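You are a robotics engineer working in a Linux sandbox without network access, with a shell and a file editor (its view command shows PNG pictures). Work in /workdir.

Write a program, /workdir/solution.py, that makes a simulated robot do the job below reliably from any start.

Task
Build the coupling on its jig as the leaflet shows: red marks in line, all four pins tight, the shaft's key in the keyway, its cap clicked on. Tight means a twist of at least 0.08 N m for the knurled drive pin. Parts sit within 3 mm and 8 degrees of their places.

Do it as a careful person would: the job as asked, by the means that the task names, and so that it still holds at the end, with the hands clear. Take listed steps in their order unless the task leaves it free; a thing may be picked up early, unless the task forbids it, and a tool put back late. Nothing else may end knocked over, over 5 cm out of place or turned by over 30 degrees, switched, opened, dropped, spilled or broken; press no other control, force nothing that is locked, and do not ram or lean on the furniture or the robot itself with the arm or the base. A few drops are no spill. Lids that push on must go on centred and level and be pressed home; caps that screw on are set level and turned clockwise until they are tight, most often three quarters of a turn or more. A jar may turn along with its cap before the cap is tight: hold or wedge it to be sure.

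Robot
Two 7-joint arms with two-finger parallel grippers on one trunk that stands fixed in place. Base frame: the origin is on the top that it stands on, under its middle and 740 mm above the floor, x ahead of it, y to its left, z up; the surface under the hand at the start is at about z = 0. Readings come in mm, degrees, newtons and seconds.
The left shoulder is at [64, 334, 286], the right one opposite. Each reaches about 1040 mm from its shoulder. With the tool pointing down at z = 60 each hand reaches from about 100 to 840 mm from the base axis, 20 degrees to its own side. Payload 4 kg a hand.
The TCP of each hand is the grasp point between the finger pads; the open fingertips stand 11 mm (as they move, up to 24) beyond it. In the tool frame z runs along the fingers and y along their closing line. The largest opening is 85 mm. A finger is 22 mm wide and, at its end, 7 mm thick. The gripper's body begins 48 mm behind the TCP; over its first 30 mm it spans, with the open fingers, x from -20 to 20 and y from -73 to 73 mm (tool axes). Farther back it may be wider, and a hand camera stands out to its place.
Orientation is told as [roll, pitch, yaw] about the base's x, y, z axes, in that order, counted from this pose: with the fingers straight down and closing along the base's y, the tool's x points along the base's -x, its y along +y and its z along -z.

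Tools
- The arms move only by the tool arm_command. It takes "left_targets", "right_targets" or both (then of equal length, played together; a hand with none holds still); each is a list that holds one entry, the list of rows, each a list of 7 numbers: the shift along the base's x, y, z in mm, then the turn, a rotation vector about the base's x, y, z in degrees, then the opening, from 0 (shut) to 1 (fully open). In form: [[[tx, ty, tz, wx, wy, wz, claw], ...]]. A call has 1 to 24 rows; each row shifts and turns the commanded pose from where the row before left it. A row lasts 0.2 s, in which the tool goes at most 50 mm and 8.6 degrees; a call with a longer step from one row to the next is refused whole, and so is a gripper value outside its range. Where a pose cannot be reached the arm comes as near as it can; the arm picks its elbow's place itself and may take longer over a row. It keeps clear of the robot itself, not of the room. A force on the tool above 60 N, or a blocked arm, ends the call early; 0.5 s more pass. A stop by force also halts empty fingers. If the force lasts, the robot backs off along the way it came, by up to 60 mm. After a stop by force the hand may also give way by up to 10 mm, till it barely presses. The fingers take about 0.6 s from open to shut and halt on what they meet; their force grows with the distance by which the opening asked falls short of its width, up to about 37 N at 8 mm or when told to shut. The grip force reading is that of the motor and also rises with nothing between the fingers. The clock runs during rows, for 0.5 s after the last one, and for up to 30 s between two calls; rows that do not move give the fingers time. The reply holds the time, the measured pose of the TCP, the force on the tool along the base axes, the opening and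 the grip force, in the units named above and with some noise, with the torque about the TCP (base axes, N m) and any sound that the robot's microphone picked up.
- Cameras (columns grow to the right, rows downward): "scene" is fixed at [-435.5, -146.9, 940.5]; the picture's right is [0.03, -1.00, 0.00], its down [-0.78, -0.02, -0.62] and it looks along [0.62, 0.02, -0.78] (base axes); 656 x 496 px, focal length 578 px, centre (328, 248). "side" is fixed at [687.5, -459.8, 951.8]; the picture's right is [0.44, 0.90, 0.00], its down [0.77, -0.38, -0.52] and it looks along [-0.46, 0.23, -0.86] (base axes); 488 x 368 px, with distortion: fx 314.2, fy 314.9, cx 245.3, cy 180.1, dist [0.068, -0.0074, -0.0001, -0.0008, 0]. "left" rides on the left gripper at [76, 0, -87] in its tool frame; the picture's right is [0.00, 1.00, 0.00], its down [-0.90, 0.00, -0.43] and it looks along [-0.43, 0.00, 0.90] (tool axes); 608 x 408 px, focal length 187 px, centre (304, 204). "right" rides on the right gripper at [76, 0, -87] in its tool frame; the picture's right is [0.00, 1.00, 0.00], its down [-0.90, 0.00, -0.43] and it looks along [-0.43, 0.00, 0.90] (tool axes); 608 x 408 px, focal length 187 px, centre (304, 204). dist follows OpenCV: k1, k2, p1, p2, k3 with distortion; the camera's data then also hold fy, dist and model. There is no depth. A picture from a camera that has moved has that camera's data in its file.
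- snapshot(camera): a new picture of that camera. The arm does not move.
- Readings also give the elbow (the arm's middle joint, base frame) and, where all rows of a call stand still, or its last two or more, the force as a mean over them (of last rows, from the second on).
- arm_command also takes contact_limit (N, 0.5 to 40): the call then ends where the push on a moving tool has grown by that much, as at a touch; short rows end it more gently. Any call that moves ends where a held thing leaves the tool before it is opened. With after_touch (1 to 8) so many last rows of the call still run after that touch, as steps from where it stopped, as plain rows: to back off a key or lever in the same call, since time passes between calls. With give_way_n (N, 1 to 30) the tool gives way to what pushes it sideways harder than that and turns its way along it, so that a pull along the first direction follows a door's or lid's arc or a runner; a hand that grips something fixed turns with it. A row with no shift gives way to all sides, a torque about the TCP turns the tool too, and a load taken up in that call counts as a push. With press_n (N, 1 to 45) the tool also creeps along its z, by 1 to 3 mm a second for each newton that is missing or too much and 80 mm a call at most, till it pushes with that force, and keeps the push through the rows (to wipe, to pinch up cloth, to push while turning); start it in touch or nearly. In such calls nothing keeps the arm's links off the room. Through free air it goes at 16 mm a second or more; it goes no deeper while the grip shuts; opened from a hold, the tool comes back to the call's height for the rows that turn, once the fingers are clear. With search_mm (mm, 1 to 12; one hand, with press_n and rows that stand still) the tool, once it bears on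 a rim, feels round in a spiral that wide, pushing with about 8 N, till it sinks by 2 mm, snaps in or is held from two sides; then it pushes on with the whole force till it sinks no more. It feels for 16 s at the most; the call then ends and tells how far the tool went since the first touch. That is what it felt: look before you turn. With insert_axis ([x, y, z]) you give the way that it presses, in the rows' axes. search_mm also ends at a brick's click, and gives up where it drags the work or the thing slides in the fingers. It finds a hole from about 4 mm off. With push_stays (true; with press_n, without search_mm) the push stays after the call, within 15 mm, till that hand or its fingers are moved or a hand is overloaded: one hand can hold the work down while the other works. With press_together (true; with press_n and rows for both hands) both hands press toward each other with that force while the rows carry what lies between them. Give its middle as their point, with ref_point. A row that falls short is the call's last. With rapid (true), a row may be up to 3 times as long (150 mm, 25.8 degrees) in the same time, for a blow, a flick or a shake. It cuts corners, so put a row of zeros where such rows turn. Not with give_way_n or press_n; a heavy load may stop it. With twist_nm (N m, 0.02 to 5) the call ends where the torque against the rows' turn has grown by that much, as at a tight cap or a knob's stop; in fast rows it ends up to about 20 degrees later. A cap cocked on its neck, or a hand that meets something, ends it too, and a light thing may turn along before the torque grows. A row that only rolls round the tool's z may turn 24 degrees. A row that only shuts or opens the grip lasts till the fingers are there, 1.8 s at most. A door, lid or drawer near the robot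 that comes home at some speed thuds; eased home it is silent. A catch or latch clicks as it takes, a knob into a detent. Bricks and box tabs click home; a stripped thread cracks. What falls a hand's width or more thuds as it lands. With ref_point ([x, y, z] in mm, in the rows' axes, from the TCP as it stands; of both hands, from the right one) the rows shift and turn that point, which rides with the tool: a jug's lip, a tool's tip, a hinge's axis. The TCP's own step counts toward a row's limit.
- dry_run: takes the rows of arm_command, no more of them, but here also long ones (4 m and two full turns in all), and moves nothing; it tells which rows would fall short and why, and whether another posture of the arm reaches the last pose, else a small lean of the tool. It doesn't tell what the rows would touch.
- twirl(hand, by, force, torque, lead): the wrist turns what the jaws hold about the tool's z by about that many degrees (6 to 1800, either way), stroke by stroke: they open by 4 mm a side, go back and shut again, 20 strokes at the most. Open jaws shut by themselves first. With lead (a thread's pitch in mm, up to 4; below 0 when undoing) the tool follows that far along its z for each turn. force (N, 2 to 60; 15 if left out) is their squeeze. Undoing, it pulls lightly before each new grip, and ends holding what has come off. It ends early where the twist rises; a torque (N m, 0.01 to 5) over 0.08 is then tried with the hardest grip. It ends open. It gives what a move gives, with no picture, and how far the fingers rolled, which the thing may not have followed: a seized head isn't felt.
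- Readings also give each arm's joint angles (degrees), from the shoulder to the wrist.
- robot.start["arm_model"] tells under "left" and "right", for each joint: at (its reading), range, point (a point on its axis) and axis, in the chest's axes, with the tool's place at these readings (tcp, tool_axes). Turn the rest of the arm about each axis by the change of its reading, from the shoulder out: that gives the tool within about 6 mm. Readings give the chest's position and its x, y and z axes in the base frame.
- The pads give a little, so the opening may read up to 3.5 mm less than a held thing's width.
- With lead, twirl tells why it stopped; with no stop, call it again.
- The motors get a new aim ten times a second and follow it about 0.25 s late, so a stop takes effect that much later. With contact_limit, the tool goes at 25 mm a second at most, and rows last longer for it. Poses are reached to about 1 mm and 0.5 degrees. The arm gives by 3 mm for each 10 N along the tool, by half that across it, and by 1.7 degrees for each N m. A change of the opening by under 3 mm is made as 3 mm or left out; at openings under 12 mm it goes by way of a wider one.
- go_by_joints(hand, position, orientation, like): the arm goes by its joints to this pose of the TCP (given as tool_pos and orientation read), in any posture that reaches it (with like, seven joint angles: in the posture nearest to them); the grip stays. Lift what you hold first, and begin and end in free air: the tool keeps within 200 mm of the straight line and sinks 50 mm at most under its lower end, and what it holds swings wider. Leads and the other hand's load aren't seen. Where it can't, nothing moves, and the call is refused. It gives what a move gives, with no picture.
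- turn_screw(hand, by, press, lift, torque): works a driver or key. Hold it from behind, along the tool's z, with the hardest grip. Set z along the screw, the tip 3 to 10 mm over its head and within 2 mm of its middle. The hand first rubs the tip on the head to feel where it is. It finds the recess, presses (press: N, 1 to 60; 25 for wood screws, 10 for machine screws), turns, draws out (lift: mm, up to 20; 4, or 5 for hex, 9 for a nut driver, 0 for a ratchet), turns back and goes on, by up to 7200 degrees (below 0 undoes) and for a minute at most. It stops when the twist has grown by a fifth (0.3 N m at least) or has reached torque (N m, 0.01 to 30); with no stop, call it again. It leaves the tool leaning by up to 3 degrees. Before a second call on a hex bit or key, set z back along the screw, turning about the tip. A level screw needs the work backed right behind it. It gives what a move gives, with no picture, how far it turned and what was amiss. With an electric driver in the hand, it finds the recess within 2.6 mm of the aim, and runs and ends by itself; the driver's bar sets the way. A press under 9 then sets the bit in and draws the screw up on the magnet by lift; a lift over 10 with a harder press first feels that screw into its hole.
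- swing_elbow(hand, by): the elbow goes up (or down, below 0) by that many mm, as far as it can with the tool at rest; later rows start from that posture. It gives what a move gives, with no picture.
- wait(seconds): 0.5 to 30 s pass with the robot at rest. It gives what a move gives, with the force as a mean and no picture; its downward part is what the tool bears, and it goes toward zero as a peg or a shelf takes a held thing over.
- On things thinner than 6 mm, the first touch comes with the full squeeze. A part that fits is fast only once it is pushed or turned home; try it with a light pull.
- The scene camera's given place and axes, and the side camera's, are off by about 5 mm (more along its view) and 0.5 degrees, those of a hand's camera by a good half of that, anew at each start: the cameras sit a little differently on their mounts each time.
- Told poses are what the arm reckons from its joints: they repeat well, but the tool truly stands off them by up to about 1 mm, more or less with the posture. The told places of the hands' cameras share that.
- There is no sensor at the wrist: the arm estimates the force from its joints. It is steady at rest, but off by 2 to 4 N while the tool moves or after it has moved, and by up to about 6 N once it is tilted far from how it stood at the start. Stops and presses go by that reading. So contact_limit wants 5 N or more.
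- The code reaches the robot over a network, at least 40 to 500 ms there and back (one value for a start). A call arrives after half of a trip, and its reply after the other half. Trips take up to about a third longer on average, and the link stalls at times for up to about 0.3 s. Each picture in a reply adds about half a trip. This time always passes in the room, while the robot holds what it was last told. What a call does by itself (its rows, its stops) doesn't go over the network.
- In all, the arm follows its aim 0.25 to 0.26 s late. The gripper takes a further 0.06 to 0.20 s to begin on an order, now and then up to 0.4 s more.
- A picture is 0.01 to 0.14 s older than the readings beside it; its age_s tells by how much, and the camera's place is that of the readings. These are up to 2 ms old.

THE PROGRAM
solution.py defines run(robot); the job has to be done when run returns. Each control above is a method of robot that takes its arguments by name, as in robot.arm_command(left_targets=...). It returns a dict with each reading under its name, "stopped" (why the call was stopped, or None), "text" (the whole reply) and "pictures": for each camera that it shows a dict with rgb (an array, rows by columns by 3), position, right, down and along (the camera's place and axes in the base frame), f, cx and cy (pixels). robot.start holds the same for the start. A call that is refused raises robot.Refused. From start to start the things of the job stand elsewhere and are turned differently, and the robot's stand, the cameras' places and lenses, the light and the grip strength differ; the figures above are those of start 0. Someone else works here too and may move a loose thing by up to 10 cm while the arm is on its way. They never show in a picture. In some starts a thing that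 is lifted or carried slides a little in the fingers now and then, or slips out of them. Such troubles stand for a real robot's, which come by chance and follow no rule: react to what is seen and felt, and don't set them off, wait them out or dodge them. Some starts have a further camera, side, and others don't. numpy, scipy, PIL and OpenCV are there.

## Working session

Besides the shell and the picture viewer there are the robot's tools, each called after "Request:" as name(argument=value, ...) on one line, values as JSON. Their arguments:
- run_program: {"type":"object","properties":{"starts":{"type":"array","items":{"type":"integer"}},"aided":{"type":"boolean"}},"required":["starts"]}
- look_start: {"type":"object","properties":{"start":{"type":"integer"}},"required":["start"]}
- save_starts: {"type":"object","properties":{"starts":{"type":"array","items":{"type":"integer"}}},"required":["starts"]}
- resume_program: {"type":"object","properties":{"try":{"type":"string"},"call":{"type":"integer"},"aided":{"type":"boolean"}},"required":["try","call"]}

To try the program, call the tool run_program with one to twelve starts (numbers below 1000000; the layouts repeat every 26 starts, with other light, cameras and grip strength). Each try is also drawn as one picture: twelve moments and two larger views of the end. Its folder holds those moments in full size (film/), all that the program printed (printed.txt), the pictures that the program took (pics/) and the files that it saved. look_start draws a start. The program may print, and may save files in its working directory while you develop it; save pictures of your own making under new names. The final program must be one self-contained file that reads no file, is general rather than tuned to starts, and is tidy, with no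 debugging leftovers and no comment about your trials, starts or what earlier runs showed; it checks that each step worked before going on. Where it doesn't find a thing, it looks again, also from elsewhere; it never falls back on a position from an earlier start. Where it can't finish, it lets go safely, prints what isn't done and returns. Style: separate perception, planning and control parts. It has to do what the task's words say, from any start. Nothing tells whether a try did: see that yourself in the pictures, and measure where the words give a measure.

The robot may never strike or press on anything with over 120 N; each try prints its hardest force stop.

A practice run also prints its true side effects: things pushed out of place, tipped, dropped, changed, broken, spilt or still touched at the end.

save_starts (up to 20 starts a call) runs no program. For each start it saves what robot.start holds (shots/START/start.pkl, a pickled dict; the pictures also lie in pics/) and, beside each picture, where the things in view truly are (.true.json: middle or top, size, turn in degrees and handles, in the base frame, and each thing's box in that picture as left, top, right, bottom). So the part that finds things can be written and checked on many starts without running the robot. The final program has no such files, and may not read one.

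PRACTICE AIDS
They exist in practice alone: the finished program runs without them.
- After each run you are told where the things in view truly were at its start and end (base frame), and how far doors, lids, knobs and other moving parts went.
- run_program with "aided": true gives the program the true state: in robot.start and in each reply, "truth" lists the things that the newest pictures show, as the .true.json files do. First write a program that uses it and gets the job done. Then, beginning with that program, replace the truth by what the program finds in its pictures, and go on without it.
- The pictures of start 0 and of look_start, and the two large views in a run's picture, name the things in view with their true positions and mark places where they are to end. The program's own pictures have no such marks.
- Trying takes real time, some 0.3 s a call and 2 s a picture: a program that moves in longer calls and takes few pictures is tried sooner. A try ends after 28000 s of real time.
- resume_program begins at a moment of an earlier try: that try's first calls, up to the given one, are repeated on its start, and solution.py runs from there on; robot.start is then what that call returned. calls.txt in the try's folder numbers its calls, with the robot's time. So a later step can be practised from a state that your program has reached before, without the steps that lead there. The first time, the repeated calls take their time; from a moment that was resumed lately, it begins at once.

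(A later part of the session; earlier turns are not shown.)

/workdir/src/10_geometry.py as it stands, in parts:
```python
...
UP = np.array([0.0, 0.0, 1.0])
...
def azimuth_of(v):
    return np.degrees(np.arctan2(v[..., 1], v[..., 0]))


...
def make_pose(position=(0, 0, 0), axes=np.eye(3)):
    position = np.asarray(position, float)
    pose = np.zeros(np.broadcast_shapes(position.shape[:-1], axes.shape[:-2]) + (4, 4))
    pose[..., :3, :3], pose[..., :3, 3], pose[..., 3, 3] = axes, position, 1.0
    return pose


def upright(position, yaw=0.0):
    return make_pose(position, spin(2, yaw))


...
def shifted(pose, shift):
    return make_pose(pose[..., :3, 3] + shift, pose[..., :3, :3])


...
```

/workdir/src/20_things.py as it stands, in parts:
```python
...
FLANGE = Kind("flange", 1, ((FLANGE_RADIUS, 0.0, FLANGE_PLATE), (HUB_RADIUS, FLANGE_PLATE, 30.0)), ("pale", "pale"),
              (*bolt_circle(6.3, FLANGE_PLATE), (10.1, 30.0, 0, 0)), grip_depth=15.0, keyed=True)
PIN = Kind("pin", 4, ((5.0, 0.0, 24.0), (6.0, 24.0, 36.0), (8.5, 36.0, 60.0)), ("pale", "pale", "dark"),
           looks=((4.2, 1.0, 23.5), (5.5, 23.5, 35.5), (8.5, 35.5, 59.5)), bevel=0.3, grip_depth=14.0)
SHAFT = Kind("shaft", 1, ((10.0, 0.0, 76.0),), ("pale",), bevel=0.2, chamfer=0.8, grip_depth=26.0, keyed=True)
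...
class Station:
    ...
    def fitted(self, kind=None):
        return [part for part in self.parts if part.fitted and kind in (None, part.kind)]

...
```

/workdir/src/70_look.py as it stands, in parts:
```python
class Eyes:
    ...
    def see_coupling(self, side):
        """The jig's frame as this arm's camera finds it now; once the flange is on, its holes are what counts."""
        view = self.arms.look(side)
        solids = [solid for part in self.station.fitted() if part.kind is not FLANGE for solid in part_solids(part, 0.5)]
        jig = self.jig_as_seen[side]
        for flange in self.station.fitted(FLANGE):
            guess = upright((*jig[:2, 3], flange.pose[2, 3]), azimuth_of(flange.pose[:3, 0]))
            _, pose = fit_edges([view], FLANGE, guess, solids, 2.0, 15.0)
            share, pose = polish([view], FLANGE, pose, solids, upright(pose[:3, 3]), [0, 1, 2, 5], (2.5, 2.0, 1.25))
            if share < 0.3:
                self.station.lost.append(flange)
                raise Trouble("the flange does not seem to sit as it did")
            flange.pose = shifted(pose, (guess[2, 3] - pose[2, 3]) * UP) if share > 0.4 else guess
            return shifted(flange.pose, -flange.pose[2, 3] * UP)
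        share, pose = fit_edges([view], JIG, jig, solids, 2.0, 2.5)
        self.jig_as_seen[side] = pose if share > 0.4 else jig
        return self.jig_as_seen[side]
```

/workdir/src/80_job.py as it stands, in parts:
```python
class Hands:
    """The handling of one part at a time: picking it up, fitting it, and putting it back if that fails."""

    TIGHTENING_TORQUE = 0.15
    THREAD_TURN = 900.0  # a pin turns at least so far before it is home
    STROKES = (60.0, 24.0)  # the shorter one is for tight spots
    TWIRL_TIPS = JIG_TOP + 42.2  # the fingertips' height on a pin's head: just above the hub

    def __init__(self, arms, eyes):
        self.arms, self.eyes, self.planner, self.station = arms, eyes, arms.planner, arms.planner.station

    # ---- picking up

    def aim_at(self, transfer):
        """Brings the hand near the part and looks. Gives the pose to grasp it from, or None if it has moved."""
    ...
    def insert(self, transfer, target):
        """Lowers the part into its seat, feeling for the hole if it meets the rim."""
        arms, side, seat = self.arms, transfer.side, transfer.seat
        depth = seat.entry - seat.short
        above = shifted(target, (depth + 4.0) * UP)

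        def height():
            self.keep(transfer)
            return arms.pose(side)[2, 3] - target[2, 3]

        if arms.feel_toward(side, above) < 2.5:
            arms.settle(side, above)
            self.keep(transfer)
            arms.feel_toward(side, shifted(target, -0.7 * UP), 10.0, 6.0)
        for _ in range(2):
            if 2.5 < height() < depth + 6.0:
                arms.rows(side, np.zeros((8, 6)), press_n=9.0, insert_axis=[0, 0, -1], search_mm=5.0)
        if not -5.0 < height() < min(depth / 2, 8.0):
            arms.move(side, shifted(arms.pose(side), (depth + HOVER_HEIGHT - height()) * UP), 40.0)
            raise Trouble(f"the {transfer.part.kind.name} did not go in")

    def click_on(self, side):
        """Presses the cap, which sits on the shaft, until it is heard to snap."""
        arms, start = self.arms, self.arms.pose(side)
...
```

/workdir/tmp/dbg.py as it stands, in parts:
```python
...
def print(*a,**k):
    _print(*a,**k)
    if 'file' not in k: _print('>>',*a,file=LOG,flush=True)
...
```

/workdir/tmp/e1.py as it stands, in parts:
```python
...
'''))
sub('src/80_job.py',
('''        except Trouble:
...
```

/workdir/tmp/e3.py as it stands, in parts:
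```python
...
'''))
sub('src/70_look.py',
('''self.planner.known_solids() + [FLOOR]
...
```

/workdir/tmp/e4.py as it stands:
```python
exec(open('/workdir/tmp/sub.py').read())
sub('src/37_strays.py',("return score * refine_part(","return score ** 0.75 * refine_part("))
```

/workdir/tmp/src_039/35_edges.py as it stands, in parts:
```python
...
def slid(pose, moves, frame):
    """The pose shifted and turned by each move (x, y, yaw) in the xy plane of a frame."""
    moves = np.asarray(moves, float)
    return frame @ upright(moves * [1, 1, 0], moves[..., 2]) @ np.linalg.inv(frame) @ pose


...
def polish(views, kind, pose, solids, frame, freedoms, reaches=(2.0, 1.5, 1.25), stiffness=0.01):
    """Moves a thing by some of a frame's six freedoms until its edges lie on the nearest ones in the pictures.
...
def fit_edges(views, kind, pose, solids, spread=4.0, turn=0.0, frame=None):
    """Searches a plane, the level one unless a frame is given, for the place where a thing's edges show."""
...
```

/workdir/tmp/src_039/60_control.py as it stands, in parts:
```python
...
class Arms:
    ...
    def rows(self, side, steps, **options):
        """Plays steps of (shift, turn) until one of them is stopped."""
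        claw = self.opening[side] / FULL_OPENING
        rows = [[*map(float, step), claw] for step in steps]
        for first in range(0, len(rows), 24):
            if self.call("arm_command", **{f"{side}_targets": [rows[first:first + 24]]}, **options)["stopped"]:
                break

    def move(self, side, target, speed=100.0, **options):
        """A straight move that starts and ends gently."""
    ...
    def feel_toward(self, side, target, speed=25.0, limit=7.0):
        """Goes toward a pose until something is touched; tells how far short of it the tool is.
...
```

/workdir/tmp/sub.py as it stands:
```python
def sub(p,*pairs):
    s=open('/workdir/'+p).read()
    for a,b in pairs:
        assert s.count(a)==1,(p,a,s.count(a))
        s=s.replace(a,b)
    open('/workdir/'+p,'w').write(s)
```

```bash
cd /workdir && cat > tmp/e5.py <<'E'
exec(open('/workdir/tmp/sub.py').read())
sub('src/70_look.py',
('''            guess = upright((*jig[:2, 3], flange.pose[2, 3]), azimuth_of(flange.pose[:3, 0]))
            _, pose = fit_edges([view], FLANGE, guess, solids, 2.0, 15.0)
            share, pose = polish([view], FLANGE, pose, solids, upright(pose[:3, 3]), [0, 1, 2, 5], (2.5, 2.0, 1.25))
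''','''            free = len(self.station.fitted(PIN)) < 2  # pins hide its holes, but hold it in line with the jig
            guess = make_pose((*jig[:2, 3], flange.pose[2, 3]), (flange.pose if free else self.station.jig)[:3, :3])
            _, pose = fit_edges([view], FLANGE, guess, solids, 2.0, 15.0 * free)
            share, pose = polish([view], FLANGE, pose, solids, upright(pose[:3, 3]), [0, 1, 2] + [5] * free, (2.5, 2.0, 1.25))
'''))
sub('src/80_job.py',
('''        """Lowers the part into its seat, feeling for the hole if it meets the rim."""
''','''        """Lowers the part into its seat, feeling for the hole if it meets the rim and for the keyway if its key rests."""
'''),
('''        for _ in range(2):
            if 2.5 < height() < depth + 6.0:
                arms.rows(side, np.zeros((8, 6)), press_n=9.0, insert_axis=[0, 0, -1], search_mm=5.0)
''','''        for _ in range(2):
            for turn in self.KEY_TURNS if transfer.part.kind is SHAFT else ():
                if depth / 2 < height() < depth - 2.0:
                    turned = slid(target, (0.0, 0.0, turn), seat.pose)
                    arms.move(side, shifted(turned, (height() + 1.0) * UP), 10.0)
                    arms.feel_toward(side, shifted(turned, -0.7 * UP), 10.0, 6.0)
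            if 2.5 < height() < depth + 6.0:
                arms.rows(side, np.zeros((8, 6)), press_n=9.0, insert_axis=[0, 0, -1], search_mm=5.0)
'''),
('''    TWIRL_TIPS =''','''    KEY_TURNS = (4.0, -4.0, 8.0, -8.0, 12.0, -12.0)
    TWIRL_TIPS ='''))
E
python3 tmp/e5.py && ./build.sh && python3 tmp/names.py; grep -A8 'STEP put in the shaft' /dev/null; for r in 032_start60 034_start69 037_start78 039_start5 031_start52; do sed -n '/STEP put in the shaft/,/STEP click/p' runs/$r/log.txt | grep -A9 see_coupling | grep -e contact -e search | cut -c1-260 | sed "s/stopped in row.*//; s/'press_n.*5.0}/SEARCH/"; echo; done
```

```text
undefined {}
unused []
long []
   574 2113.5 move arm_c l {'contact_limit': 7.0} [249.2, -220.5, 181.1] [0.7, -0.4, -2.2] 19.6 
   576 2117.4 move arm_c l {'contact_limit': 6.0} [250.3, -219.3, 171.4] [0.6, 0.7, -0.7] 19.6 ['
   577 2119.6 move arm_c l {'contact_limit': 10.0} [250.4, -219.7, 169.1] [-0.9, -0.5, -2.5] 19.6 ['
   578 2137.0 insert arm_c l {SEARCH [249.3, -218.4, 159.2] [1.7, -3.3, 8.1] 19.6 ['the left tool went since the first touch: [-1.3, 1.7, -9.8]']
   579 2154.1 insert arm_c l {SEARCH [249.1, -219.3, 153.8] [3.7, -0.1, 4.9] 20.0 ['the left tool went since the first touch: [-0.1, -0.9, -5.3]']

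   641 2240.8 move arm_c r {'contact_limit': 7.0} [201.2, 131.6, 180.6] [0.8, -0.6, -0.5] 19.6 
   643 2244.9 move arm_c r {'contact_limit': 6.0} [201.2, 131.2, 167.6] [1.6, -1.7, -0.1] 19.6 ['
   644 2247.5 move arm_c r {'contact_limit': 10.0} [201.9, 131.6, 158.2] [4.0, -3.8, 5.0] 19.6 
   645 2264.5 insert arm_c r {SEARCH [205.8, 126.4, 154.7] [-0.5, 8.5, 7.2] 19.6 ['the right tool went since the first touch: [3.9, -5.2, -3.3]']

   719 2309.1 move arm_c l {'contact_limit': 7.0} [260.7, -191.2, 180.3] [1.3, -3.1, -2.6] 20.0 
   721 2312.3 move arm_c l {'contact_limit': 6.0} [261.7, -191.3, 174.2] [1.9, -2.0, -2.7] 20.0 ['
   722 2314.0 move arm_c l {'contact_limit': 10.0} [261.5, -191.5, 174.3] [1.9, -2.1, -2.6] 19.5 ['
   723 2317.0 insert arm_c l {SEARCH [261.5, -192.1, 153.9] [1.3, -2.9, -3.3] 19.5 ['the left tool went since the first touch: [0.1, -0.7, -19.8]', '

   742 2536.1 move arm_c l {'contact_limit': 7.0} [332.6, -260.6, 180.8] [-0.9, 2.2, 0.6] 19.5 
   743 2538.9 move arm_c l {'contact_limit': 6.0} [332.9, -260.9, 169.6] [0.7, 1.2, 0.1] 19.5 ['
   744 2541.7 move arm_c l {'contact_limit': 10.0} [333.2, -261.2, 160.2] [-0.6, 2.6, 6.4] 19.5 
   745 2545.1 insert arm_c l {SEARCH [332.9, -261.5, 154.3] [0.9, 1.1, -1.2] 19.5 ['the left tool went since the first touch: [-0.2, -0.3, -5.8]', '

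   606 2215.3 move arm_c l {'contact_limit': 7.0} [259.5, -190.7, 180.3] [2.0, 0.5, -1.4] 19.5 
   608 2219.3 move arm_c l {'contact_limit': 6.0} [260.3, -190.8, 174.1] [1.6, 2.1, -2.6] 19.5 ['
   609 2222.7 move arm_c l {'contact_limit': 10.0} [259.9, -191.7, 154.3] [3.9, 2.1, 0.4] 19.5 
```

```bash
cd /workdir && sed -i 's|if depth / 2 < height() < depth - 2.0:|if depth - 8.0 < height() < depth - 2.0:|' src/80_job.py && cat > tmp/keytest.py <<'E'
_ins=Hands.insert
def _insert(self,t,target):
    if t.part.kind is SHAFT:
        e=float(RNG[0].choice([6,-6,9,-9,12,-12]));print('KEY ERROR',e);target=slid(target,(0,0,e),t.seat.pose)
    return _ins(self,t,target)
Hands.insert=_insert
INJECT=dict(spigot=.6,spacer=.3,cap=.4);MAXDROPS=2;DROPBIAS=1.0
E
./build.sh tmp/dbg.py tmp/keytest.py
```

```text
(no output)
```

Request:
run_program(starts=[7,4,12,16,21,25], aided=true)

```text
start 7: the program ran to its end; ended at 2568 s after 743 calls; force stops 0; side effects: none; picture: runs/042_start7/film.png
truly, at the start (base frame, mm): buffer bush middle [348.0, -275.0, 12.0], turned -92.0 degrees; buffer bush middle [198.0, -600.0, 12.0], turned -76.0 degrees; buffer bush middle [352.0, -136.0, 12.0], turned -180.0 degrees; buffer bush middle [356.0, -398.0, 12.0], turned -178.0 degrees; centring spigot middle [4.0, -77.0, 17.0], turned 90.0 degrees; bronze spacer middle [300.0, -64.0, 5.0], turned -80.0 degrees; coupling flange middle [420.0, 189.0, 15.0], turned -64.0 degrees; keyed shaft middle [250.0, -122.0, 38.0], turned -38.0 degrees; shaft cap middle [309.0, -127.0, 9.0], turned -53.0 degrees; knurled drive pin middle [145.0, -35.0, 9.0], turned 142.0 degrees; knurled drive pin middle [279.0, -374.0, 9.0], turned 124.0 degrees; knurled drive pin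 middle [400.0, -462.0, 9.0], turned 162.0 degrees; knurled drive pin middle [169.0, -277.0, 9.0], turned -109.0 degrees; leaflet middle [495.0, -201.0, 133.0], turned -93.0 degrees
truly, at the end (base frame, mm): buffer bush middle [281.0, -251.0, 58.0], turned -135.0 degrees; buffer bush middle [219.0, -251.0, 58.0], turned -164.0 degrees; buffer bush middle [281.0, -189.0, 58.0], turned 165.0 degrees; centring spigot middle [250.0, -220.0, 63.0], turned -138.0 degrees; bronze spacer middle [250.0, -220.0, 67.0], turned -78.0 degrees; coupling flange middle [250.0, -220.0, 87.0], turned -90.0 degrees; keyed shaft middle [249.0, -220.0, 118.0], turned -92.0 degrees; shaft cap middle [250.0, -220.0, 150.0], turned -98.0 degrees; knurled drive pin middle [219.0, -189.0, 80.0], turned 94.0 degrees; knurled drive pin middle [219.0, -251.0, 80.0], turned -75.0 degrees; knurled drive pin middle [281.0, -189.0, 80.0], turned -8.0 degrees; knurled drive pin middle [281.0, -251.0, 80.0], turned -42.0 degrees
put in the spigot: INJECTED drop at [270. 120.  36.] tilt 0 from jig 340
The spigot was found again.
KEY ERROR -12.0
The coupling is built.

start 4: the program ran to its end; ended at 2629 s after 781 calls; force stops 0; side effects: none; picture: runs/042_start4/film.png
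truly, at the start (base frame, mm): buffer bush middle [111.0, -101.0, 12.0], turned 67.0 degrees; buffer bush middle [374.0, -535.0, 12.0], turned -130.0 degrees; buffer bush middle [135.0, -350.0, 12.0], turned -80.0 degrees; buffer bush middle [337.0, -191.0, 12.0], turned 41.0 degrees; centring spigot middle [44.0, -184.0, 17.0], turned 142.0 degrees; bronze spacer middle [221.0, 88.0, 5.0], turned -30.0 degrees; coupling flange middle [305.0, 273.0, 15.0], turned -57.0 degrees; keyed shaft middle [129.0, -213.0, 38.0], turned 83.0 degrees; shaft cap middle [273.0, 5.0, 9.0], turned -131.0 degrees; knurled drive pin middle [345.0, -277.0, 9.0], turned -68.0 degrees; knurled drive pin middle [270.0, -472.0, 9.0], turned -22.0 degrees; knurled drive pin middle [468.0, -396.0, 9.0], turned -32.0 degrees; knurled drive pin middle [322.0, -402.0, 9.0], turned -153.0 degrees; leaflet middle [506.0, -81.0, 133.0], turned -91.0 degrees; coupling carton middle [640.0, -740.0, 65.0], turned -93.0 degrees; buffer box middle [650.0, 240.0, 26.0], turned -82.0 degrees
truly, at the end (base frame, mm): buffer bush middle [281.0, -251.0, 58.0], turned 75.0 degrees; buffer bush middle [281.0, -188.0, 58.0], turned -45.0 degrees; buffer bush middle [219.0, -188.0, 58.0], turned -106.0 degrees; centring spigot middle [250.0, -220.0, 63.0], turned -172.0 degrees; bronze spacer middle [250.0, -220.0, 67.0], turned 142.0 degrees; coupling flange middle [250.0, -220.0, 87.0], turned -90.0 degrees; keyed shaft middle [248.0, -220.0, 118.0], turned -91.0 degrees; shaft cap middle [250.0, -220.0, 150.0], turned -146.0 degrees; knurled drive pin middle [219.0, -189.0, 80.0], turned 59.0 degrees; knurled drive pin middle [281.0, -189.0, 80.0], turned 31.0 degrees; knurled drive pin middle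 [281.0, -251.0, 80.0], turned -45.0 degrees; knurled drive pin middle [219.0, -251.0, 80.0], turned -79.0 degrees
put in the spigot: INJECTED drop at [ 250. -219.   95.] tilt 0 from jig 0
The spigot was found again.
put on the spacer: INJECTED drop at [ 312. -161.  101.] tilt 3 from jig 85
The spacer was found again.
put on the flange, red marks in line: the flange slipped in the fingers
The flange was found again.
put in pin 4: the right arm was stopped on its way: stopped (right hand): the held thing left the tool; the commanded pose is now the measured one
The pin was found again.
KEY ERROR -12.0
The coupling is built.

start 12: the program ran to its end; ended at 2981 s after 847 calls; force stops 0; side effects: none; picture: runs/042_start12/film.png
truly, at the start (base frame, mm): buffer bush middle [627.0, -371.0, 12.0], turned 153.0 degrees; buffer bush middle [569.0, -289.0, 12.0], turned -168.0 degrees; buffer bush middle [495.0, -292.0, 12.0], turned -179.0 degrees; buffer bush middle [478.0, -206.0, 12.0], turned -61.0 degrees; centring spigot middle [156.0, -77.0, 17.0], turned 51.0 degrees; bronze spacer middle [224.0, -118.0, 5.0], turned 114.0 degrees; coupling flange middle [162.0, 63.0, 15.0], turned 117.0 degrees; keyed shaft middle [16.0, -184.0, 38.0], turned 174.0 degrees; shaft cap middle [258.0, -32.0, 9.0], turned 144.0 degrees; knurled drive pin middle [708.0, -459.0, 9.0], turned -32.0 degrees; knurled drive pin middle [301.0, -568.0, 9.0], turned -115.0 degrees; knurled drive pin middle [353.0, -486.0, 9.0], turned 127.0 degrees; knurled drive pin middle [563.0, -421.0, 9.0], turned -70.0 degrees; leaflet middle [587.0, -58.0, 133.0], turned -34.0 degrees
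truly, at the end (base frame, mm): buffer bush middle [288.0, -262.0, 58.0], turned -63.0 degrees; buffer bush middle [332.0, -218.0, 58.0], turned -90.0 degrees; buffer bush middle [376.0, -262.0, 58.0], turned -149.0 degrees; buffer bush middle [332.0, -306.0, 58.0], turned -91.0 degrees; centring spigot middle [332.0, -262.0, 63.0], turned 46.0 degrees; bronze spacer middle [332.0, -262.0, 67.0], turned 154.0 degrees; coupling flange middle [332.0, -262.0, 87.0], turned -45.0 degrees; keyed shaft middle [331.0, -263.0, 118.0], turned -44.0 degrees; shaft cap middle [332.0, -262.0, 150.0], turned -142.0 degrees; knurled drive pin middle [332.0, -218.0, 80.0], turned 76.0 degrees; knurled drive pin middle [332.0, -306.0, 80.0], turned -70.0 degrees; knurled drive pin middle [288.0, -262.0, 80.0], turned 153.0 degrees; knurled drive pin middle [376.0, -262.0, 80.0], turned -12.0 degrees; buffer box middle [290.0, 346.0, 26.0], turned -37.0 degrees
put in the spigot: INJECTED drop at [ 234. -162.   66.] tilt 1 from jig 140
The spigot was found again.
put in the spigot: INJECTED drop at [ 269. -199.   91.] tilt 0 from jig 90
The spigot was found again.
put on the spacer: the left arm was stopped on its way: stopped (left hand): the held thing left the tool; the commanded pose is now the measured one
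The spacer was found again.
put in pin 4: the right arm was stopped on its way: stopped (right hand): the held thing left the tool; the commanded pose is now the measured one
The pin was found again.
KEY ERROR -6.0
put in the shaft, key in the keyway: the shaft does not show in its seat
The shaft was found again.
KEY ERROR 6.0
The coupling is built.

start 16: the program ran to its end; ended at 2333 s after 713 calls; force stops 0; side effects: none; picture: runs/042_start16/film.png
truly, at the start (base frame, mm): buffer bush middle [493.0, -384.0, 12.0], turned -141.0 degrees; buffer bush middle [285.0, -353.0, 12.0], turned -150.0 degrees; buffer bush middle [582.0, -344.0, 12.0], turned -44.0 degrees; buffer bush middle [425.0, -227.0, 12.0], turned 25.0 degrees; centring spigot middle [48.0, -117.0, 17.0], turned 17.0 degrees; bronze spacer middle [313.0, -128.0, 5.0], turned 120.0 degrees; coupling flange middle [191.0, 74.0, 15.0], turned -77.0 degrees; keyed shaft middle [231.0, -144.0, 38.0], turned 179.0 degrees; shaft cap middle [181.0, -280.0, 9.0], turned -3.0 degrees; knurled drive pin middle [570.0, -415.0, 9.0], turned 99.0 degrees; knurled drive pin middle [456.0, -354.0, 9.0], turned 33.0 degrees; knurled drive pin middle [548.0, -529.0, 9.0], turned 88.0 degrees; knurled drive pin middle [426.0, -297.0, 9.0], turned -145.0 degrees; leaflet middle [626.0, -119.0, 133.0], turned -51.0 degrees
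truly, at the end (base frame, mm): buffer bush middle [377.0, -261.0, 58.0], turned -120.0 degrees; buffer bush middle [288.0, -262.0, 58.0], turned 131.0 degrees; buffer bush middle [332.0, -218.0, 58.0], turned 60.0 degrees; buffer bush middle [333.0, -306.0, 58.0], turned 30.0 degrees; centring spigot middle [332.0, -262.0, 63.0], turned 116.0 degrees; bronze spacer middle [333.0, -261.0, 67.0], turned 121.0 degrees; coupling flange middle [333.0, -262.0, 87.0], turned -44.0 degrees; keyed shaft middle [331.0, -263.0, 118.0], turned -44.0 degrees; shaft cap middle [332.0, -262.0, 150.0], turned 41.0 degrees; knurled drive pin middle [377.0, -261.0, 80.0], turned -47.0 degrees; knurled drive pin middle [332.0, -218.0, 80.0], turned 89.0 degrees; knurled drive pin middle [333.0, -306.0, 80.0], turned -76.0 degrees; knurled drive pin middle [289.0, -262.0, 80.0], turned 152.0 degrees; buffer box middle [290.0, 346.0, 26.0], turned -37.0 degrees
put in the spigot: INJECTED drop at [  69. -161.   38.] tilt 0 from jig 282
The spigot was found again.
put in the spigot: INJECTED drop at [ 188. -107.   36.] tilt 90 from jig 212
The spigot was found again.
KEY ERROR 9.0
The coupling is built.

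start 21: the program ran to its end; ended at 2679 s after 782 calls; force stops 0; side effects: none; picture: runs/042_start21/film.png
truly, at the start (base frame, mm): buffer bush middle [231.0, -121.0, 12.0], turned 102.0 degrees; buffer bush middle [366.0, -230.0, 12.0], turned 142.0 degrees; buffer bush middle [426.0, -361.0, 12.0], turned -33.0 degrees; buffer bush middle [477.0, -477.0, 12.0], turned 73.0 degrees; centring spigot middle [19.0, -194.0, 17.0], turned 137.0 degrees; bronze spacer middle [141.0, -426.0, 5.0], turned 175.0 degrees; coupling flange middle [71.0, 153.0, 15.0], turned -118.0 degrees; keyed shaft middle [209.0, -78.0, 38.0], turned -137.0 degrees; shaft cap middle [-29.0, -174.0, 9.0], turned 174.0 degrees; knurled drive pin middle [226.0, -506.0, 9.0], turned -119.0 degrees; knurled drive pin middle [262.0, -376.0, 9.0], turned -41.0 degrees; knurled drive pin middle [556.0, -487.0, 9.0], turned -146.0 degrees; knurled drive pin middle [330.0, -541.0, 9.0], turned 119.0 degrees; leaflet middle [532.0, -85.0, 133.0], turned -36.0 degrees
truly, at the end (base frame, mm): buffer bush middle [306.0, -262.0, 58.0], turned 29.0 degrees; buffer bush middle [262.0, -218.0, 58.0], turned 0.0 degrees; buffer bush middle [218.0, -262.0, 58.0], turned 60.0 degrees; bronze spacer middle [262.0, -262.0, 67.0], turned 27.0 degrees; coupling flange middle [262.0, -262.0, 87.0], turned -45.0 degrees; keyed shaft middle [261.0, -263.0, 118.0], turned -44.0 degrees; shaft cap middle [262.0, -263.0, 150.0], turned -171.0 degrees; knurled drive pin middle [262.0, -218.0, 80.0], turned 80.0 degrees; knurled drive pin middle [218.0, -262.0, 80.0], turned 89.0 degrees; knurled drive pin middle [262.0, -306.0, 80.0], turned -66.0 degrees; knurled drive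 pin middle [306.0, -262.0, 80.0], turned 12.0 degrees; buffer box middle [219.0, 346.0, 26.0], turned -37.0 degrees
put in the spigot: INJECTED drop at [ 182. -201.   87.] tilt 0 from jig 101
The spigot was found again.
put in the spigot: INJECTED drop at [ 204. -205.  102.] tilt 0 from jig 82
The spigot was found again.
KEY ERROR 12.0
The coupling is built.

start 25: the program ran to its end; ended at 3076 s after 883 calls; force stops 0; side effects: none; picture: runs/042_start25/film.png
truly, at the start (base frame, mm): buffer bush middle [387.0, -116.0, 12.0], turned 177.0 degrees; buffer bush middle [520.0, -307.0, 12.0], turned -76.0 degrees; buffer bush middle [316.0, -393.0, 12.0], turned 95.0 degrees; buffer bush middle [586.0, -566.0, 12.0], turned 51.0 degrees; centring spigot middle [147.0, -74.0, 17.0], turned 60.0 degrees; bronze spacer middle [222.0, -392.0, 5.0], turned -117.0 degrees; coupling flange middle [88.0, 87.0, 15.0], turned 134.0 degrees; keyed shaft middle [2.0, -213.0, 38.0], turned -10.0 degrees; shaft cap middle [337.0, -133.0, 9.0], turned 128.0 degrees; knurled drive pin middle [496.0, -619.0, 9.0], turned 175.0 degrees; knurled drive pin middle [257.0, -131.0, 9.0], turned 111.0 degrees; knurled drive pin middle [463.0, -423.0, 9.0], turned -56.0 degrees; knurled drive pin middle [595.0, -389.0, 9.0], turned 82.0 degrees; leaflet middle [603.0, -63.0, 133.0], turned -31.0 degrees
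truly, at the end (base frame, mm): buffer bush middle [376.0, -262.0, 58.0], turned -60.0 degrees; buffer bush middle [288.0, -262.0, 58.0], turned 90.0 degrees; buffer bush middle [332.0, -218.0, 58.0], turned -150.0 degrees; centring spigot middle [332.0, -262.0, 63.0], turned 123.0 degrees; bronze spacer middle [333.0, -262.0, 67.0], turned -155.0 degrees; coupling flange middle [332.0, -262.0, 87.0], turned -45.0 degrees; keyed shaft middle [331.0, -263.0, 118.0], turned -45.0 degrees; shaft cap middle [333.0, -263.0, 150.0], turned -157.0 degrees; knurled drive pin middle [376.0, -262.0, 80.0], turned -25.0 degrees; knurled drive pin middle [332.0, -218.0, 80.0], turned -114.0 degrees; knurled drive pin middle [288.0, -262.0, 80.0], turned -168.0 degrees; knurled drive pin middle [333.0, -306.0, 80.0], turned -73.0 degrees; buffer box middle [290.0, 346.0, 26.0], turned -37.0 degrees
put in bush 2: the hand did not get hold of the bush
put in the spigot: INJECTED drop at [ 333. -261.   95.] tilt 0 from jig 1
The spigot was found again.
put on the spacer: INJECTED drop at [ 214. -310.   67.] tilt 1 from jig 128
The spacer was found again.
put in pin 4: the hand did not get hold of the pin
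put in pin 4: the hand did not get hold of the pin
put in pin 4: the hand did not get hold of the pin
tighten pin 4: a pin did not come tight
KEY ERROR 9.0
The coupling is built.
```

```bash
cd /workdir && F() { sed -n "/STEP $2/,/STEP $3/p" runs/$1/log.txt | grep -v look_from | sed "s/stopped in row.*/STOP/; s/'press_n.*5.0}/SEARCH/; s/{'contact_limit': \(.*\)}/L\1/" | cut -c1-165 | awk '/go_by/{if(!/stopped/) next} {print}'; }; F 042_start21 'put in the spigot' 'put on the spacer' | grep -v -e ' move arm' -e set_opening | tail -9; echo; F 042_start12 'put in the shaft' 'click' | sed -n '/see_coupling/,$p' | head -34; echo;  F 042_start25 'put in pin 4' 'tighten pin 1' | head -48
```

```text
     refine spigot 0.44 err [-0.2 -0.4 -0. ] tilt 0/0
     refine spigot 0.47 err [-0.1 -0.5  0. ] tilt 0/0
     refine spigot 0.13 err [-102.2   91.5    0. ] tilt 0/0
     refine spigot 0.15 err [-81.5 102.5   0. ] tilt 0/0
   280 look left see_coupling
     in hand err [-1.8  0.1 -1. ] tilt 0/0 base [ 262.1 -262.4] -135.1
   285 866.3 insert arm_c l {SEARCH [260.8, -261.4, 89.2] [0.9, -1.3, 0.7] 19.5 ['the left tool went since the first touch: [-0.4, 0.9, -13.9]', 'STOP
     seat spigot 0.51 True err [ 0.1 -1.4  0.3] tilt 0/0
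STEP put on the spacer after call 295

   715 look left see_coupling
     in hand err [-11.6  -6.2  17.6] tilt 1/24 yaw -4 base [ 332.8 -261.5] -134.9
>> KEY ERROR -6.0
   716 2566.9 move arm_c l L7.0 [332.4, -262.3, 190.6] [-0.6, -0.1, 0.3] 19.5 ['STOP
   717 2568.8 move arm_c l L11.0 [333.8, -261.4, 181.4] [1.1, 2.3, 0.9] 19.5 
   718 2570.4 move arm_c l  [332.1, -262.3, 181.8] [0.4, 1.4, 1.2] 19.5 
   719 2574.5 move arm_c l L6.0 [332.4, -262.7, 157.7] [-1.3, -0.2, 2.1] 19.5 ['STOP
   720 2576.2 move arm_c l L10.0 [332.4, -262.8, 155.8] [-2.9, -1.0, 4.8] 19.5 
   721 2578.2 set_opening arm_c l  [332.8, -263.0, 156.1] [-1.5, -0.5, 2.8] 29.2 
   722 2580.2 move arm_c l  [332.8, -262.0, 204.5] [-1.5, 0.9, 0.6] 29.2 
     seat shaft 0.21 False err [-129.2   -9.5  109.3] tilt 0/90 yaw 54
>> put in the shaft, key in the keyway: the shaft does not show in its seat
     seat shaft 0.18 False err [-128.9   -9.7  109.3] tilt 0/90 yaw 54
     spots [array([ 463.3, -239. ,    0. ]), array([ 445.3, -452. ,    0. ]), array([ 346.3, -335. ,    0. ]), array([ 502.3, -521. ,    0. ])]
     stray shaft at [ 463.3 -239.    26. ] [753, 755, 757, 759] sure 0.44 [ 464.  -251.3   11.1] err [2.  0.7 2.1] tilt 90/90 4s
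     refine shaft 0.51 err [2.  0.7 1. ] tilt 90/90
>> The shaft was found again.
TRANSFER shaft [ 464.  -251.3   10. ] right stage 45 -45 20.0 40.0 2.3 [-25.3  51.3   0.   94.8 -38.1  69.  150.9] [ 53.4  43.7   0.  108.   49.5  60.   30.7]
   760 2726.5 set_opening arm_c r  [-220.5, -568.2, 448.0] [0.5, 0.9, 0.9] 40.0 
   765 look right confirm
     refine shaft 0.48 err [1.8 0.3 1. ] tilt 90/90
   766 2745.5 move arm_c r  [474.1, -308.1, 47.7] [2.1, 0.1, 0.6] 40.0 
   767 2748.1 move arm_c r L7.0 [470.0, -287.5, 27.2] [1.7, -0.1, 0.5] 40.0 
   768 2749.8 set_opening arm_c r  [470.1, -287.6, 27.4] [1.8, -0.1, 0.9] 19.5 
   769 2756.3 move arm_c r  [471.1, -286.9, 47.2] [1.9, -0.5, -0.7] 19.5 
   774 2768.9 move arm_c r L7.0 [437.0, -162.7, 86.2] [-0.2, 2.5, -2.2] 19.5 
   775 2771.6 move arm_c r L6.0 [437.2, -162.5, 75.6] [-0.9, 2.9, 1.2] 19.5 
   776 2774.0 set_opening arm_c r  [437.2, -162.5, 75.5] [-0.5, 3.2, -0.6] 29.2 
   777 2775.9 move arm_c r  [418.5, -132.4, 110.4] [-1.8, 0.9, -0.1] 29.2 
   779 look right confirm
     refine shaft 0.45 err [0.7 1.1 0. ] tilt 0/0 yaw 125
     refine shaft 0.44 err [0.8 1.2 0. ] tilt 0/0 yaw -115
     refine shaft 0.18 err [-57.2 -25.2   0. ] tilt 0/0 yaw -115
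   785 look left confirm

STEP put in pin 4 after call 404
TRANSFER pin [ 462.2 -423.7    8.5] right stage 0 0 60.0 80.0 5.3 [ -12.6   32.2    0.   109.9    0.    37.9 -132.2] [ 33.5  39.4 -32.1 117.2  37.4  33.7 -46.8]
   405 1070.1 set_opening arm_c r  [-221.1, -567.6, 447.8] [2.2, -2.0, -1.0] 79.9 
   410 look right confirm
     refine pin 0.61 err [-0.8 -1.6 -0.5] tilt 90/90
   411 1085.5 move arm_c r  [467.8, -421.3, 55.0] [0.3, -0.1, 1.0] 79.9 
   412 1086.7 move arm_c r  [468.7, -421.4, 54.3] [-1.6, -0.1, -0.2] 79.5 
   413 1088.6 move arm_c r L7.0 [468.3, -421.1, 38.4] [-1.5, -0.6, 3.5] 79.9 ['STOP
   414 1090.2 move arm_c r L11.0 [471.2, -425.5, 34.8] [-0.8, 0.8, 1.5] 81.5 ['STOP
   415 1091.8 move arm_c r  [468.2, -420.6, 84.0] [-0.6, -0.1, -0.4] 80.5 
>> put in pin 4: the hand did not get hold of the pin
TRANSFER pin [ 462.2 -424.6    8.5] left stage 22 22 17.0 21.5 9.0 [62.8 65.2 -0.  41.2  2.2 51.7 -5.6] [  75.6   42.     0.   104.1   25.5   48.4 -140.1]
   416 1104.5 set_opening arm_c l  [190.7, 267.9, 447.8] [-0.2, 0.0, -0.4] 21.1 
   421 look left confirm
     refine pin 0.59 err [ 0.2  0.2 -0.5] tilt 90/90
   422 1120.6 move arm_c l  [438.8, -385.9, 60.0] [-1.0, 0.7, -0.4] 21.1 
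   423 1121.8 move arm_c l  [438.0, -385.2, 59.4] [-0.7, 0.8, -0.5] 21.1 
   424 1124.0 move arm_c l L7.0 [445.2, -391.3, 37.1] [1.2, 2.8, -1.4] 20.8 ['STOP
   425 1125.4 move arm_c l L11.0 [443.9, -395.6, 37.0] [0.5, 5.0, 5.0] 22.1 
   426 1127.0 move arm_c l  [429.6, -377.2, 80.9] [-0.1, -0.1, -0.8] 21.1 
>> put in pin 4: the hand did not get hold of the pin
TRANSFER pin [ 463.2 -422.8    8.5] right stage 0 0 60.0 80.0 9.3 [ -12.5   32.3    0.   109.7    0.    38.  -133.4] [ 33.5  39.4 -32.1 117.2  37.4  33.7 -46.8]
   427 1143.3 set_opening arm_c r  [-221.1, -568.1, 447.8] [-0.8, -0.8, -1.3] 80.5 
   432 look right confirm
     refine pin 0.33 err [-2.  -1.7 -0.5] tilt 90/90
     refine pin 0.50 err [-0.6 -0.5 -0.5] tilt 90/90
TRANSFER pin [ 469.4 -421.5    8.5] left  22 -68 17.0 29.0 5.7 [ 63.   67.6  -0.   36.2   4.1  54.5 -10.7] [ 83.2  57.3 -24.   91.8  95.6  83.7  36.1]
   433 1161.8 set_opening arm_c l  [190.5, 267.9, 447.7] [-1.2, 0.7, -0.4] 29.7 
   438 look left confirm
     refine pin 0.61 err [ 0.8 -0.9 -0.5] tilt 90/90
   439 1178.0 move arm_c l  [447.7, -394.2, 57.1] [-1.7, 0.2, -0.3] 29.0 
   440 1179.2 move arm_c l  [447.0, -394.5, 56.4] [-1.5, 0.8, 0.2] 29.0 
   441 1180.9 move arm_c l L7.0 [450.9, -398.4, 44.8] [-1.0, 0.6, 0.0] 29.0 ['STOP
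   442 1182.2 move arm_c l L11.0 [450.8, -398.9, 44.9] [-1.3, 0.5, 0.6] 29.7 ['STOP
   443 1183.8 move arm_c l  [440.2, -384.9, 83.6] [-0.7, 0.8, -0.6] 29.0 
>> put in pin 4: the hand did not get hold of the pin
TRANSFER pin [ 470.8 -421.9    8.5] right stage 0 0 60.0 80.0 4.8 [ -12.    32.9    0.   108.4    0.    38.7 -127.3] [ 33.5  39.4 -32.1 117.2  37.4  33.7 -46.8]
   444 1196.0 set_opening arm_c r  [-220.9, -567.6, 447.8] [0.9, 0.3, 0.9] 80.5 
   449 look right confirm
     refine pin 0.53 err [ 0.1 -1.8 -0.5] tilt 90/90
     refine pin 0.50 err [ 0.1 -1.8 -0.5] tilt 90/90
   450 1211.9 move arm_c r  [475.6, -418.9, 54.1] [-1.1, 1.5, 0.3] 80.5 
   451 1214.2 move arm_c r L7.0 [475.8, -418.3, 25.2] [-0.8, 0.8, -0.1] 80.5 
   452 1215.4 move arm_c r  [475.4, -419.4, 24.4] [0.9, 0.7, -0.5] 80.5 
   453 1217.3 set_opening arm_c r  [475.5, -418.9, 24.4] [0.4, 1.3, 1.1] 60.1 
   454 1222.5 move arm_c r  [475.9, -419.1, 44.7] [-0.4, 2.5, -1.6] 60.1 
   459 1231.9 move arm_c r L7.0 [273.6, -11.8, 36.2] [-0.4, 1.4, -0.6] 60.1 
   460 1234.3 move arm_c r L6.0 [272.8, -12.1, 24.4] [0.0, 0.2, -1.7] 60.1 
```

```bash
cd /workdir && sed -n "/STEP tighten pin 4/,/STEP put in the shaft/p" runs/042_start25/log.txt | grep -v go_by | sed "s/{'contact_limit': \(.*\)}/L\1/; s/{'by.*15}//" | cut -c1-230 | awk 'NR<12 || /stop|>>/' | head -30
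```

```text
STEP tighten pin 4 after call 666
   667 2237.0 set_opening arm_c l  [190.6, 268.0, 448.0] [-0.9, 0.8, -0.8] 26.4 
   672 look left tighten
   673 2254.5 move arm_c l L7.0 [287.7, -260.0, 129.1] [0.4, -0.3, 0.3] 26.4 [-0.1, -0.1, 112.5] [0.0, 0.09, -0.27] 
   674 2261.2 tighten twirl l  [288.5, -260.1, 129.3] [-0.2, 1.3, -0.5] 26.4 [-0.1, 0.1, 52.6] [-0.16, -0.1, -0.06] ['fingers rolled: 60.0', 'strokes: 1']
   675 2264.6 move arm_c l L7.0 [287.4, -260.9, 129.3] [0.4, 0.6, -0.3] 26.4 [0.2, 0.1, 112.5] [-0.16, -0.04, -0.22] 
   676 2271.0 tighten twirl l  [288.1, -261.2, 129.0] [0.1, 1.8, -0.1] 26.4 [0.2, 0.0, 52.5] [-0.32, -0.05, -0.04] ['fingers rolled: 60.0', 'strokes: 1']
   677 2274.6 move arm_c l L7.0 [287.9, -261.5, 129.2] [-0.5, 1.3, -1.3] 26.4 [0.0, 0.0, 112.6] [-0.14, -0.08, -0.1] 
   678 2281.0 tighten twirl l  [287.8, -261.5, 128.8] [-0.3, 1.5, -0.4] 26.4 [-0.1, 0.0, 52.5] [-0.24, -0.09, -0.09] ['fingers rolled: 60.0', 'strokes: 1']
   679 2284.6 move arm_c l L7.0 [288.4, -260.6, 129.4] [-0.4, 1.6, 0.2] 26.4 [0.0, -0.1, 112.3] [-0.39, -0.35, -0.05] 
   680 2291.0 tighten twirl l  [287.9, -260.7, 129.0] [-0.7, 0.9, 0.8] 26.4 [-0.1, -0.1, 52.6] [-0.21, -0.21, -0.16] ['fingers rolled: 60.0', 'strokes: 1']
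   712 2461.7 tighten twirl l  [287.9, -261.0, 129.3] [0.7, 0.0, -0.4] 27.1 [-0.1, -0.1, 84.0] [-0.19, 0.02, -0.16] ['fingers rolled: 52.0', 'strokes: 2', 'stopped: the twist at the wrist rose to the torque asked for']
   718 2509.2 tighten twirl l  [288.1, -261.5, 128.7] [1.0, 1.4, -0.3] 26.4 [-0.3, 0.0, 84.7] [-0.23, -0.01, -0.21] ['fingers rolled: 20.0', 'strokes: 2', 'stopped: the twist at the wrist rose to the torque asked for']
   722 2539.4 tighten twirl l  [288.0, -261.1, 128.8] [-0.6, 1.0, -0.3] 26.4 [-0.1, -0.2, 84.7] [-0.07, -0.15, -0.21] ['fingers rolled: 48.0', 'strokes: 2', 'stopped: the twist at the wrist rose to the torque asked for']
   740 2654.5 tighten twirl l  [288.4, -261.1, 128.8] [1.1, 1.9, -0.1] 26.4 [0.2, 0.1, 86.4] [-0.27, -0.06, -0.06] ['fingers rolled: 23.0', 'strokes: 2', 'stopped: the twist at the wrist rose to the torque asked for']
>> tighten pin 4: a pin did not come tight
   759 2749.5 tighten twirl l  [288.0, -261.8, 128.7] [-1.2, 1.0, 0.1] 26.4 [0.0, 0.1, 62.3] [-0.2, -0.25, -0.07] ['fingers rolled: 39.0', 'strokes: 2', 'stopped: the twist at the wrist rose to the torque asked for']
   761 2766.4 tighten twirl l  [288.0, -262.7, 129.4] [-0.4, 0.4, -0.1] 26.4 [0.2, -0.2, 62.1] [-0.08, -0.06, -0.27] ['fingers rolled: 35.0', 'strokes: 2', 'stopped: the twist at the wrist rose to the torque asked for']
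```

```bash
cd /workdir && ls && wc -l src/*.py && cat build.sh && grep -n "def screw_in" -A60 src/*.py | head -120
```

```text
build.sh
pics
res.sh
runs
shots
solution.py
src
src_018
src_020
src_024
src_030
start0
tmp
util.py
     6 src/00_doc.py
    97 src/10_geometry.py
   175 src/20_things.py
   208 src/30_vision.py
   143 src/35_edges.py
   137 src/36_parts.py
   188 src/37_strays.py
   188 src/40_arm.py
   207 src/50_plan.py
   131 src/52_path.py
   328 src/55_grasp.py
   136 src/60_control.py
   242 src/70_look.py
   328 src/80_job.py
  2514 total
#!/bin/bash
# usage: build.sh [extra files...]
cd /workdir; cat src/[0-8]*.py "$@" > solution.py
src/80_job.py:219:    def screw_in(self, side, pin, grip, stroke):
src/80_job.py-220-        """Twirls a pin; tells whether its thread has run out and the twist reaches the torque on grip after grip."""
src/80_job.py-221-        arms, stops = self.arms, 0
src/80_job.py-222-        for _ in range(int(2400 / stroke)):
src/80_job.py-223-            if arms.feel_toward(side, grip) > 2.5:
src/80_job.py-224-                break
src/80_job.py-225-            reading = arms.call("twirl", hand=side, by=stroke, force=15, torque=self.TIGHTENING_TORQUE)
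src/80_job.py-226-            pin.turned += reading["fingers rolled"]
src/80_job.py-227-            if reading["stopped"] and "torque" not in reading["stopped"]:
src/80_job.py-228-                break
src/80_job.py-229-            stops = stops + 1 if reading["stopped"] else 0
src/80_job.py-230-            if stops >= (2 if pin.turned > self.THREAD_TURN else 5):
src/80_job.py-231-                return True
src/80_job.py-232-        return False
src/80_job.py-233-
src/80_job.py-234-
src/80_job.py-235-class Job:
src/80_job.py-236-    """The leaflet's steps in their order, each tried again after a fresh look if it goes wrong."""
src/80_job.py-237-
src/80_job.py-238-    def __init__(self, robot):
src/80_job.py-239-        self.station = Station()
src/80_job.py-240-        self.planner = Planner(robot.start, self.station)
src/80_job.py-241-        self.transfers = TransferPlanner(self.planner)
src/80_job.py-242-        self.arms = Arms(robot, self.planner)
src/80_job.py-243-        self.eyes = Eyes(self.arms)
src/80_job.py-244-        self.hands = Hands(self.arms, self.eyes)
src/80_job.py-245-        self.steps = [("find the jig", self.find_jig),
src/80_job.py-246-                      ("find the parts", self.eyes.take_stock),
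src/80_job.py-247-                      ("make room", self.make_room),
src/80_job.py-248-                      *((f"put in bush {k}", self.fit, BUSH, k) for k in (1, 2, 3, 4)),
src/80_job.py-249-                      ("put in the spigot", self.fit, SPIGOT),
src/80_job.py-250-                      ("put on the spacer", self.fit, SPACER),
src/80_job.py-251-                      ("put on the flange, red marks in line", self.fit, FLANGE),
src/80_job.py-252-                      *((f"put in pin {k}", self.fit, PIN, k) for k in (1, 2, 3, 4)),
src/80_job.py-253-                      *((f"tighten pin {k}", self.tighten, k) for k in (1, 2, 3, 4)),
src/80_job.py-254-                      ("put in the shaft, key in the keyway", self.fit, SHAFT),
src/80_job.py-255-                      ("click on the cap", self.fit, CAP)]
src/80_job.py-256-
src/80_job.py-257-    def find_jig(self):
src/80_job.py-258-        self.eyes.find_station()
src/80_job.py-259-        self.planner.choose_rest()
src/80_job.py-260-
src/80_job.py-261-    def make_room(self):
src/80_job.py-262-        """Brings into the open what is propped up, or what the hands could not get at beside the finished coupling."""
src/80_job.py-263-        for kind in (PIN, SHAFT, CAP) * 2:
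src/80_job.py-264-            self.eyes.find_lost()
src/80_job.py-265-            for part in [p for p in self.station.loose(kind) if not p.at_rest or self.transfers.hemmed_in(p)]:
src/80_job.py-266-                transfer = self.transfers.aside(part)
src/80_job.py-267-                if transfer:
src/80_job.py-268-                    self.attempt("make room", self.carry_out, transfer, times=1)
src/80_job.py-269-
src/80_job.py-270-    def fit(self, kind, number=1):
src/80_job.py-271-        """Goes on until so many parts of a kind are on the jig."""
src/80_job.py-272-        station = self.station
src/80_job.py-273-        for _ in range(12):
src/80_job.py-274-            self.eyes.find_lost()
src/80_job.py-275-            if len(station.fitted(kind)) >= number:
src/80_job.py-276-                return
src/80_job.py-277-            if kind in (PIN, SHAFT, CAP):
src/80_job.py-278-                self.fit(FLANGE)
src/80_job.py-279-            parts, place = station.loose(kind), station.free_places(kind)[0]
```

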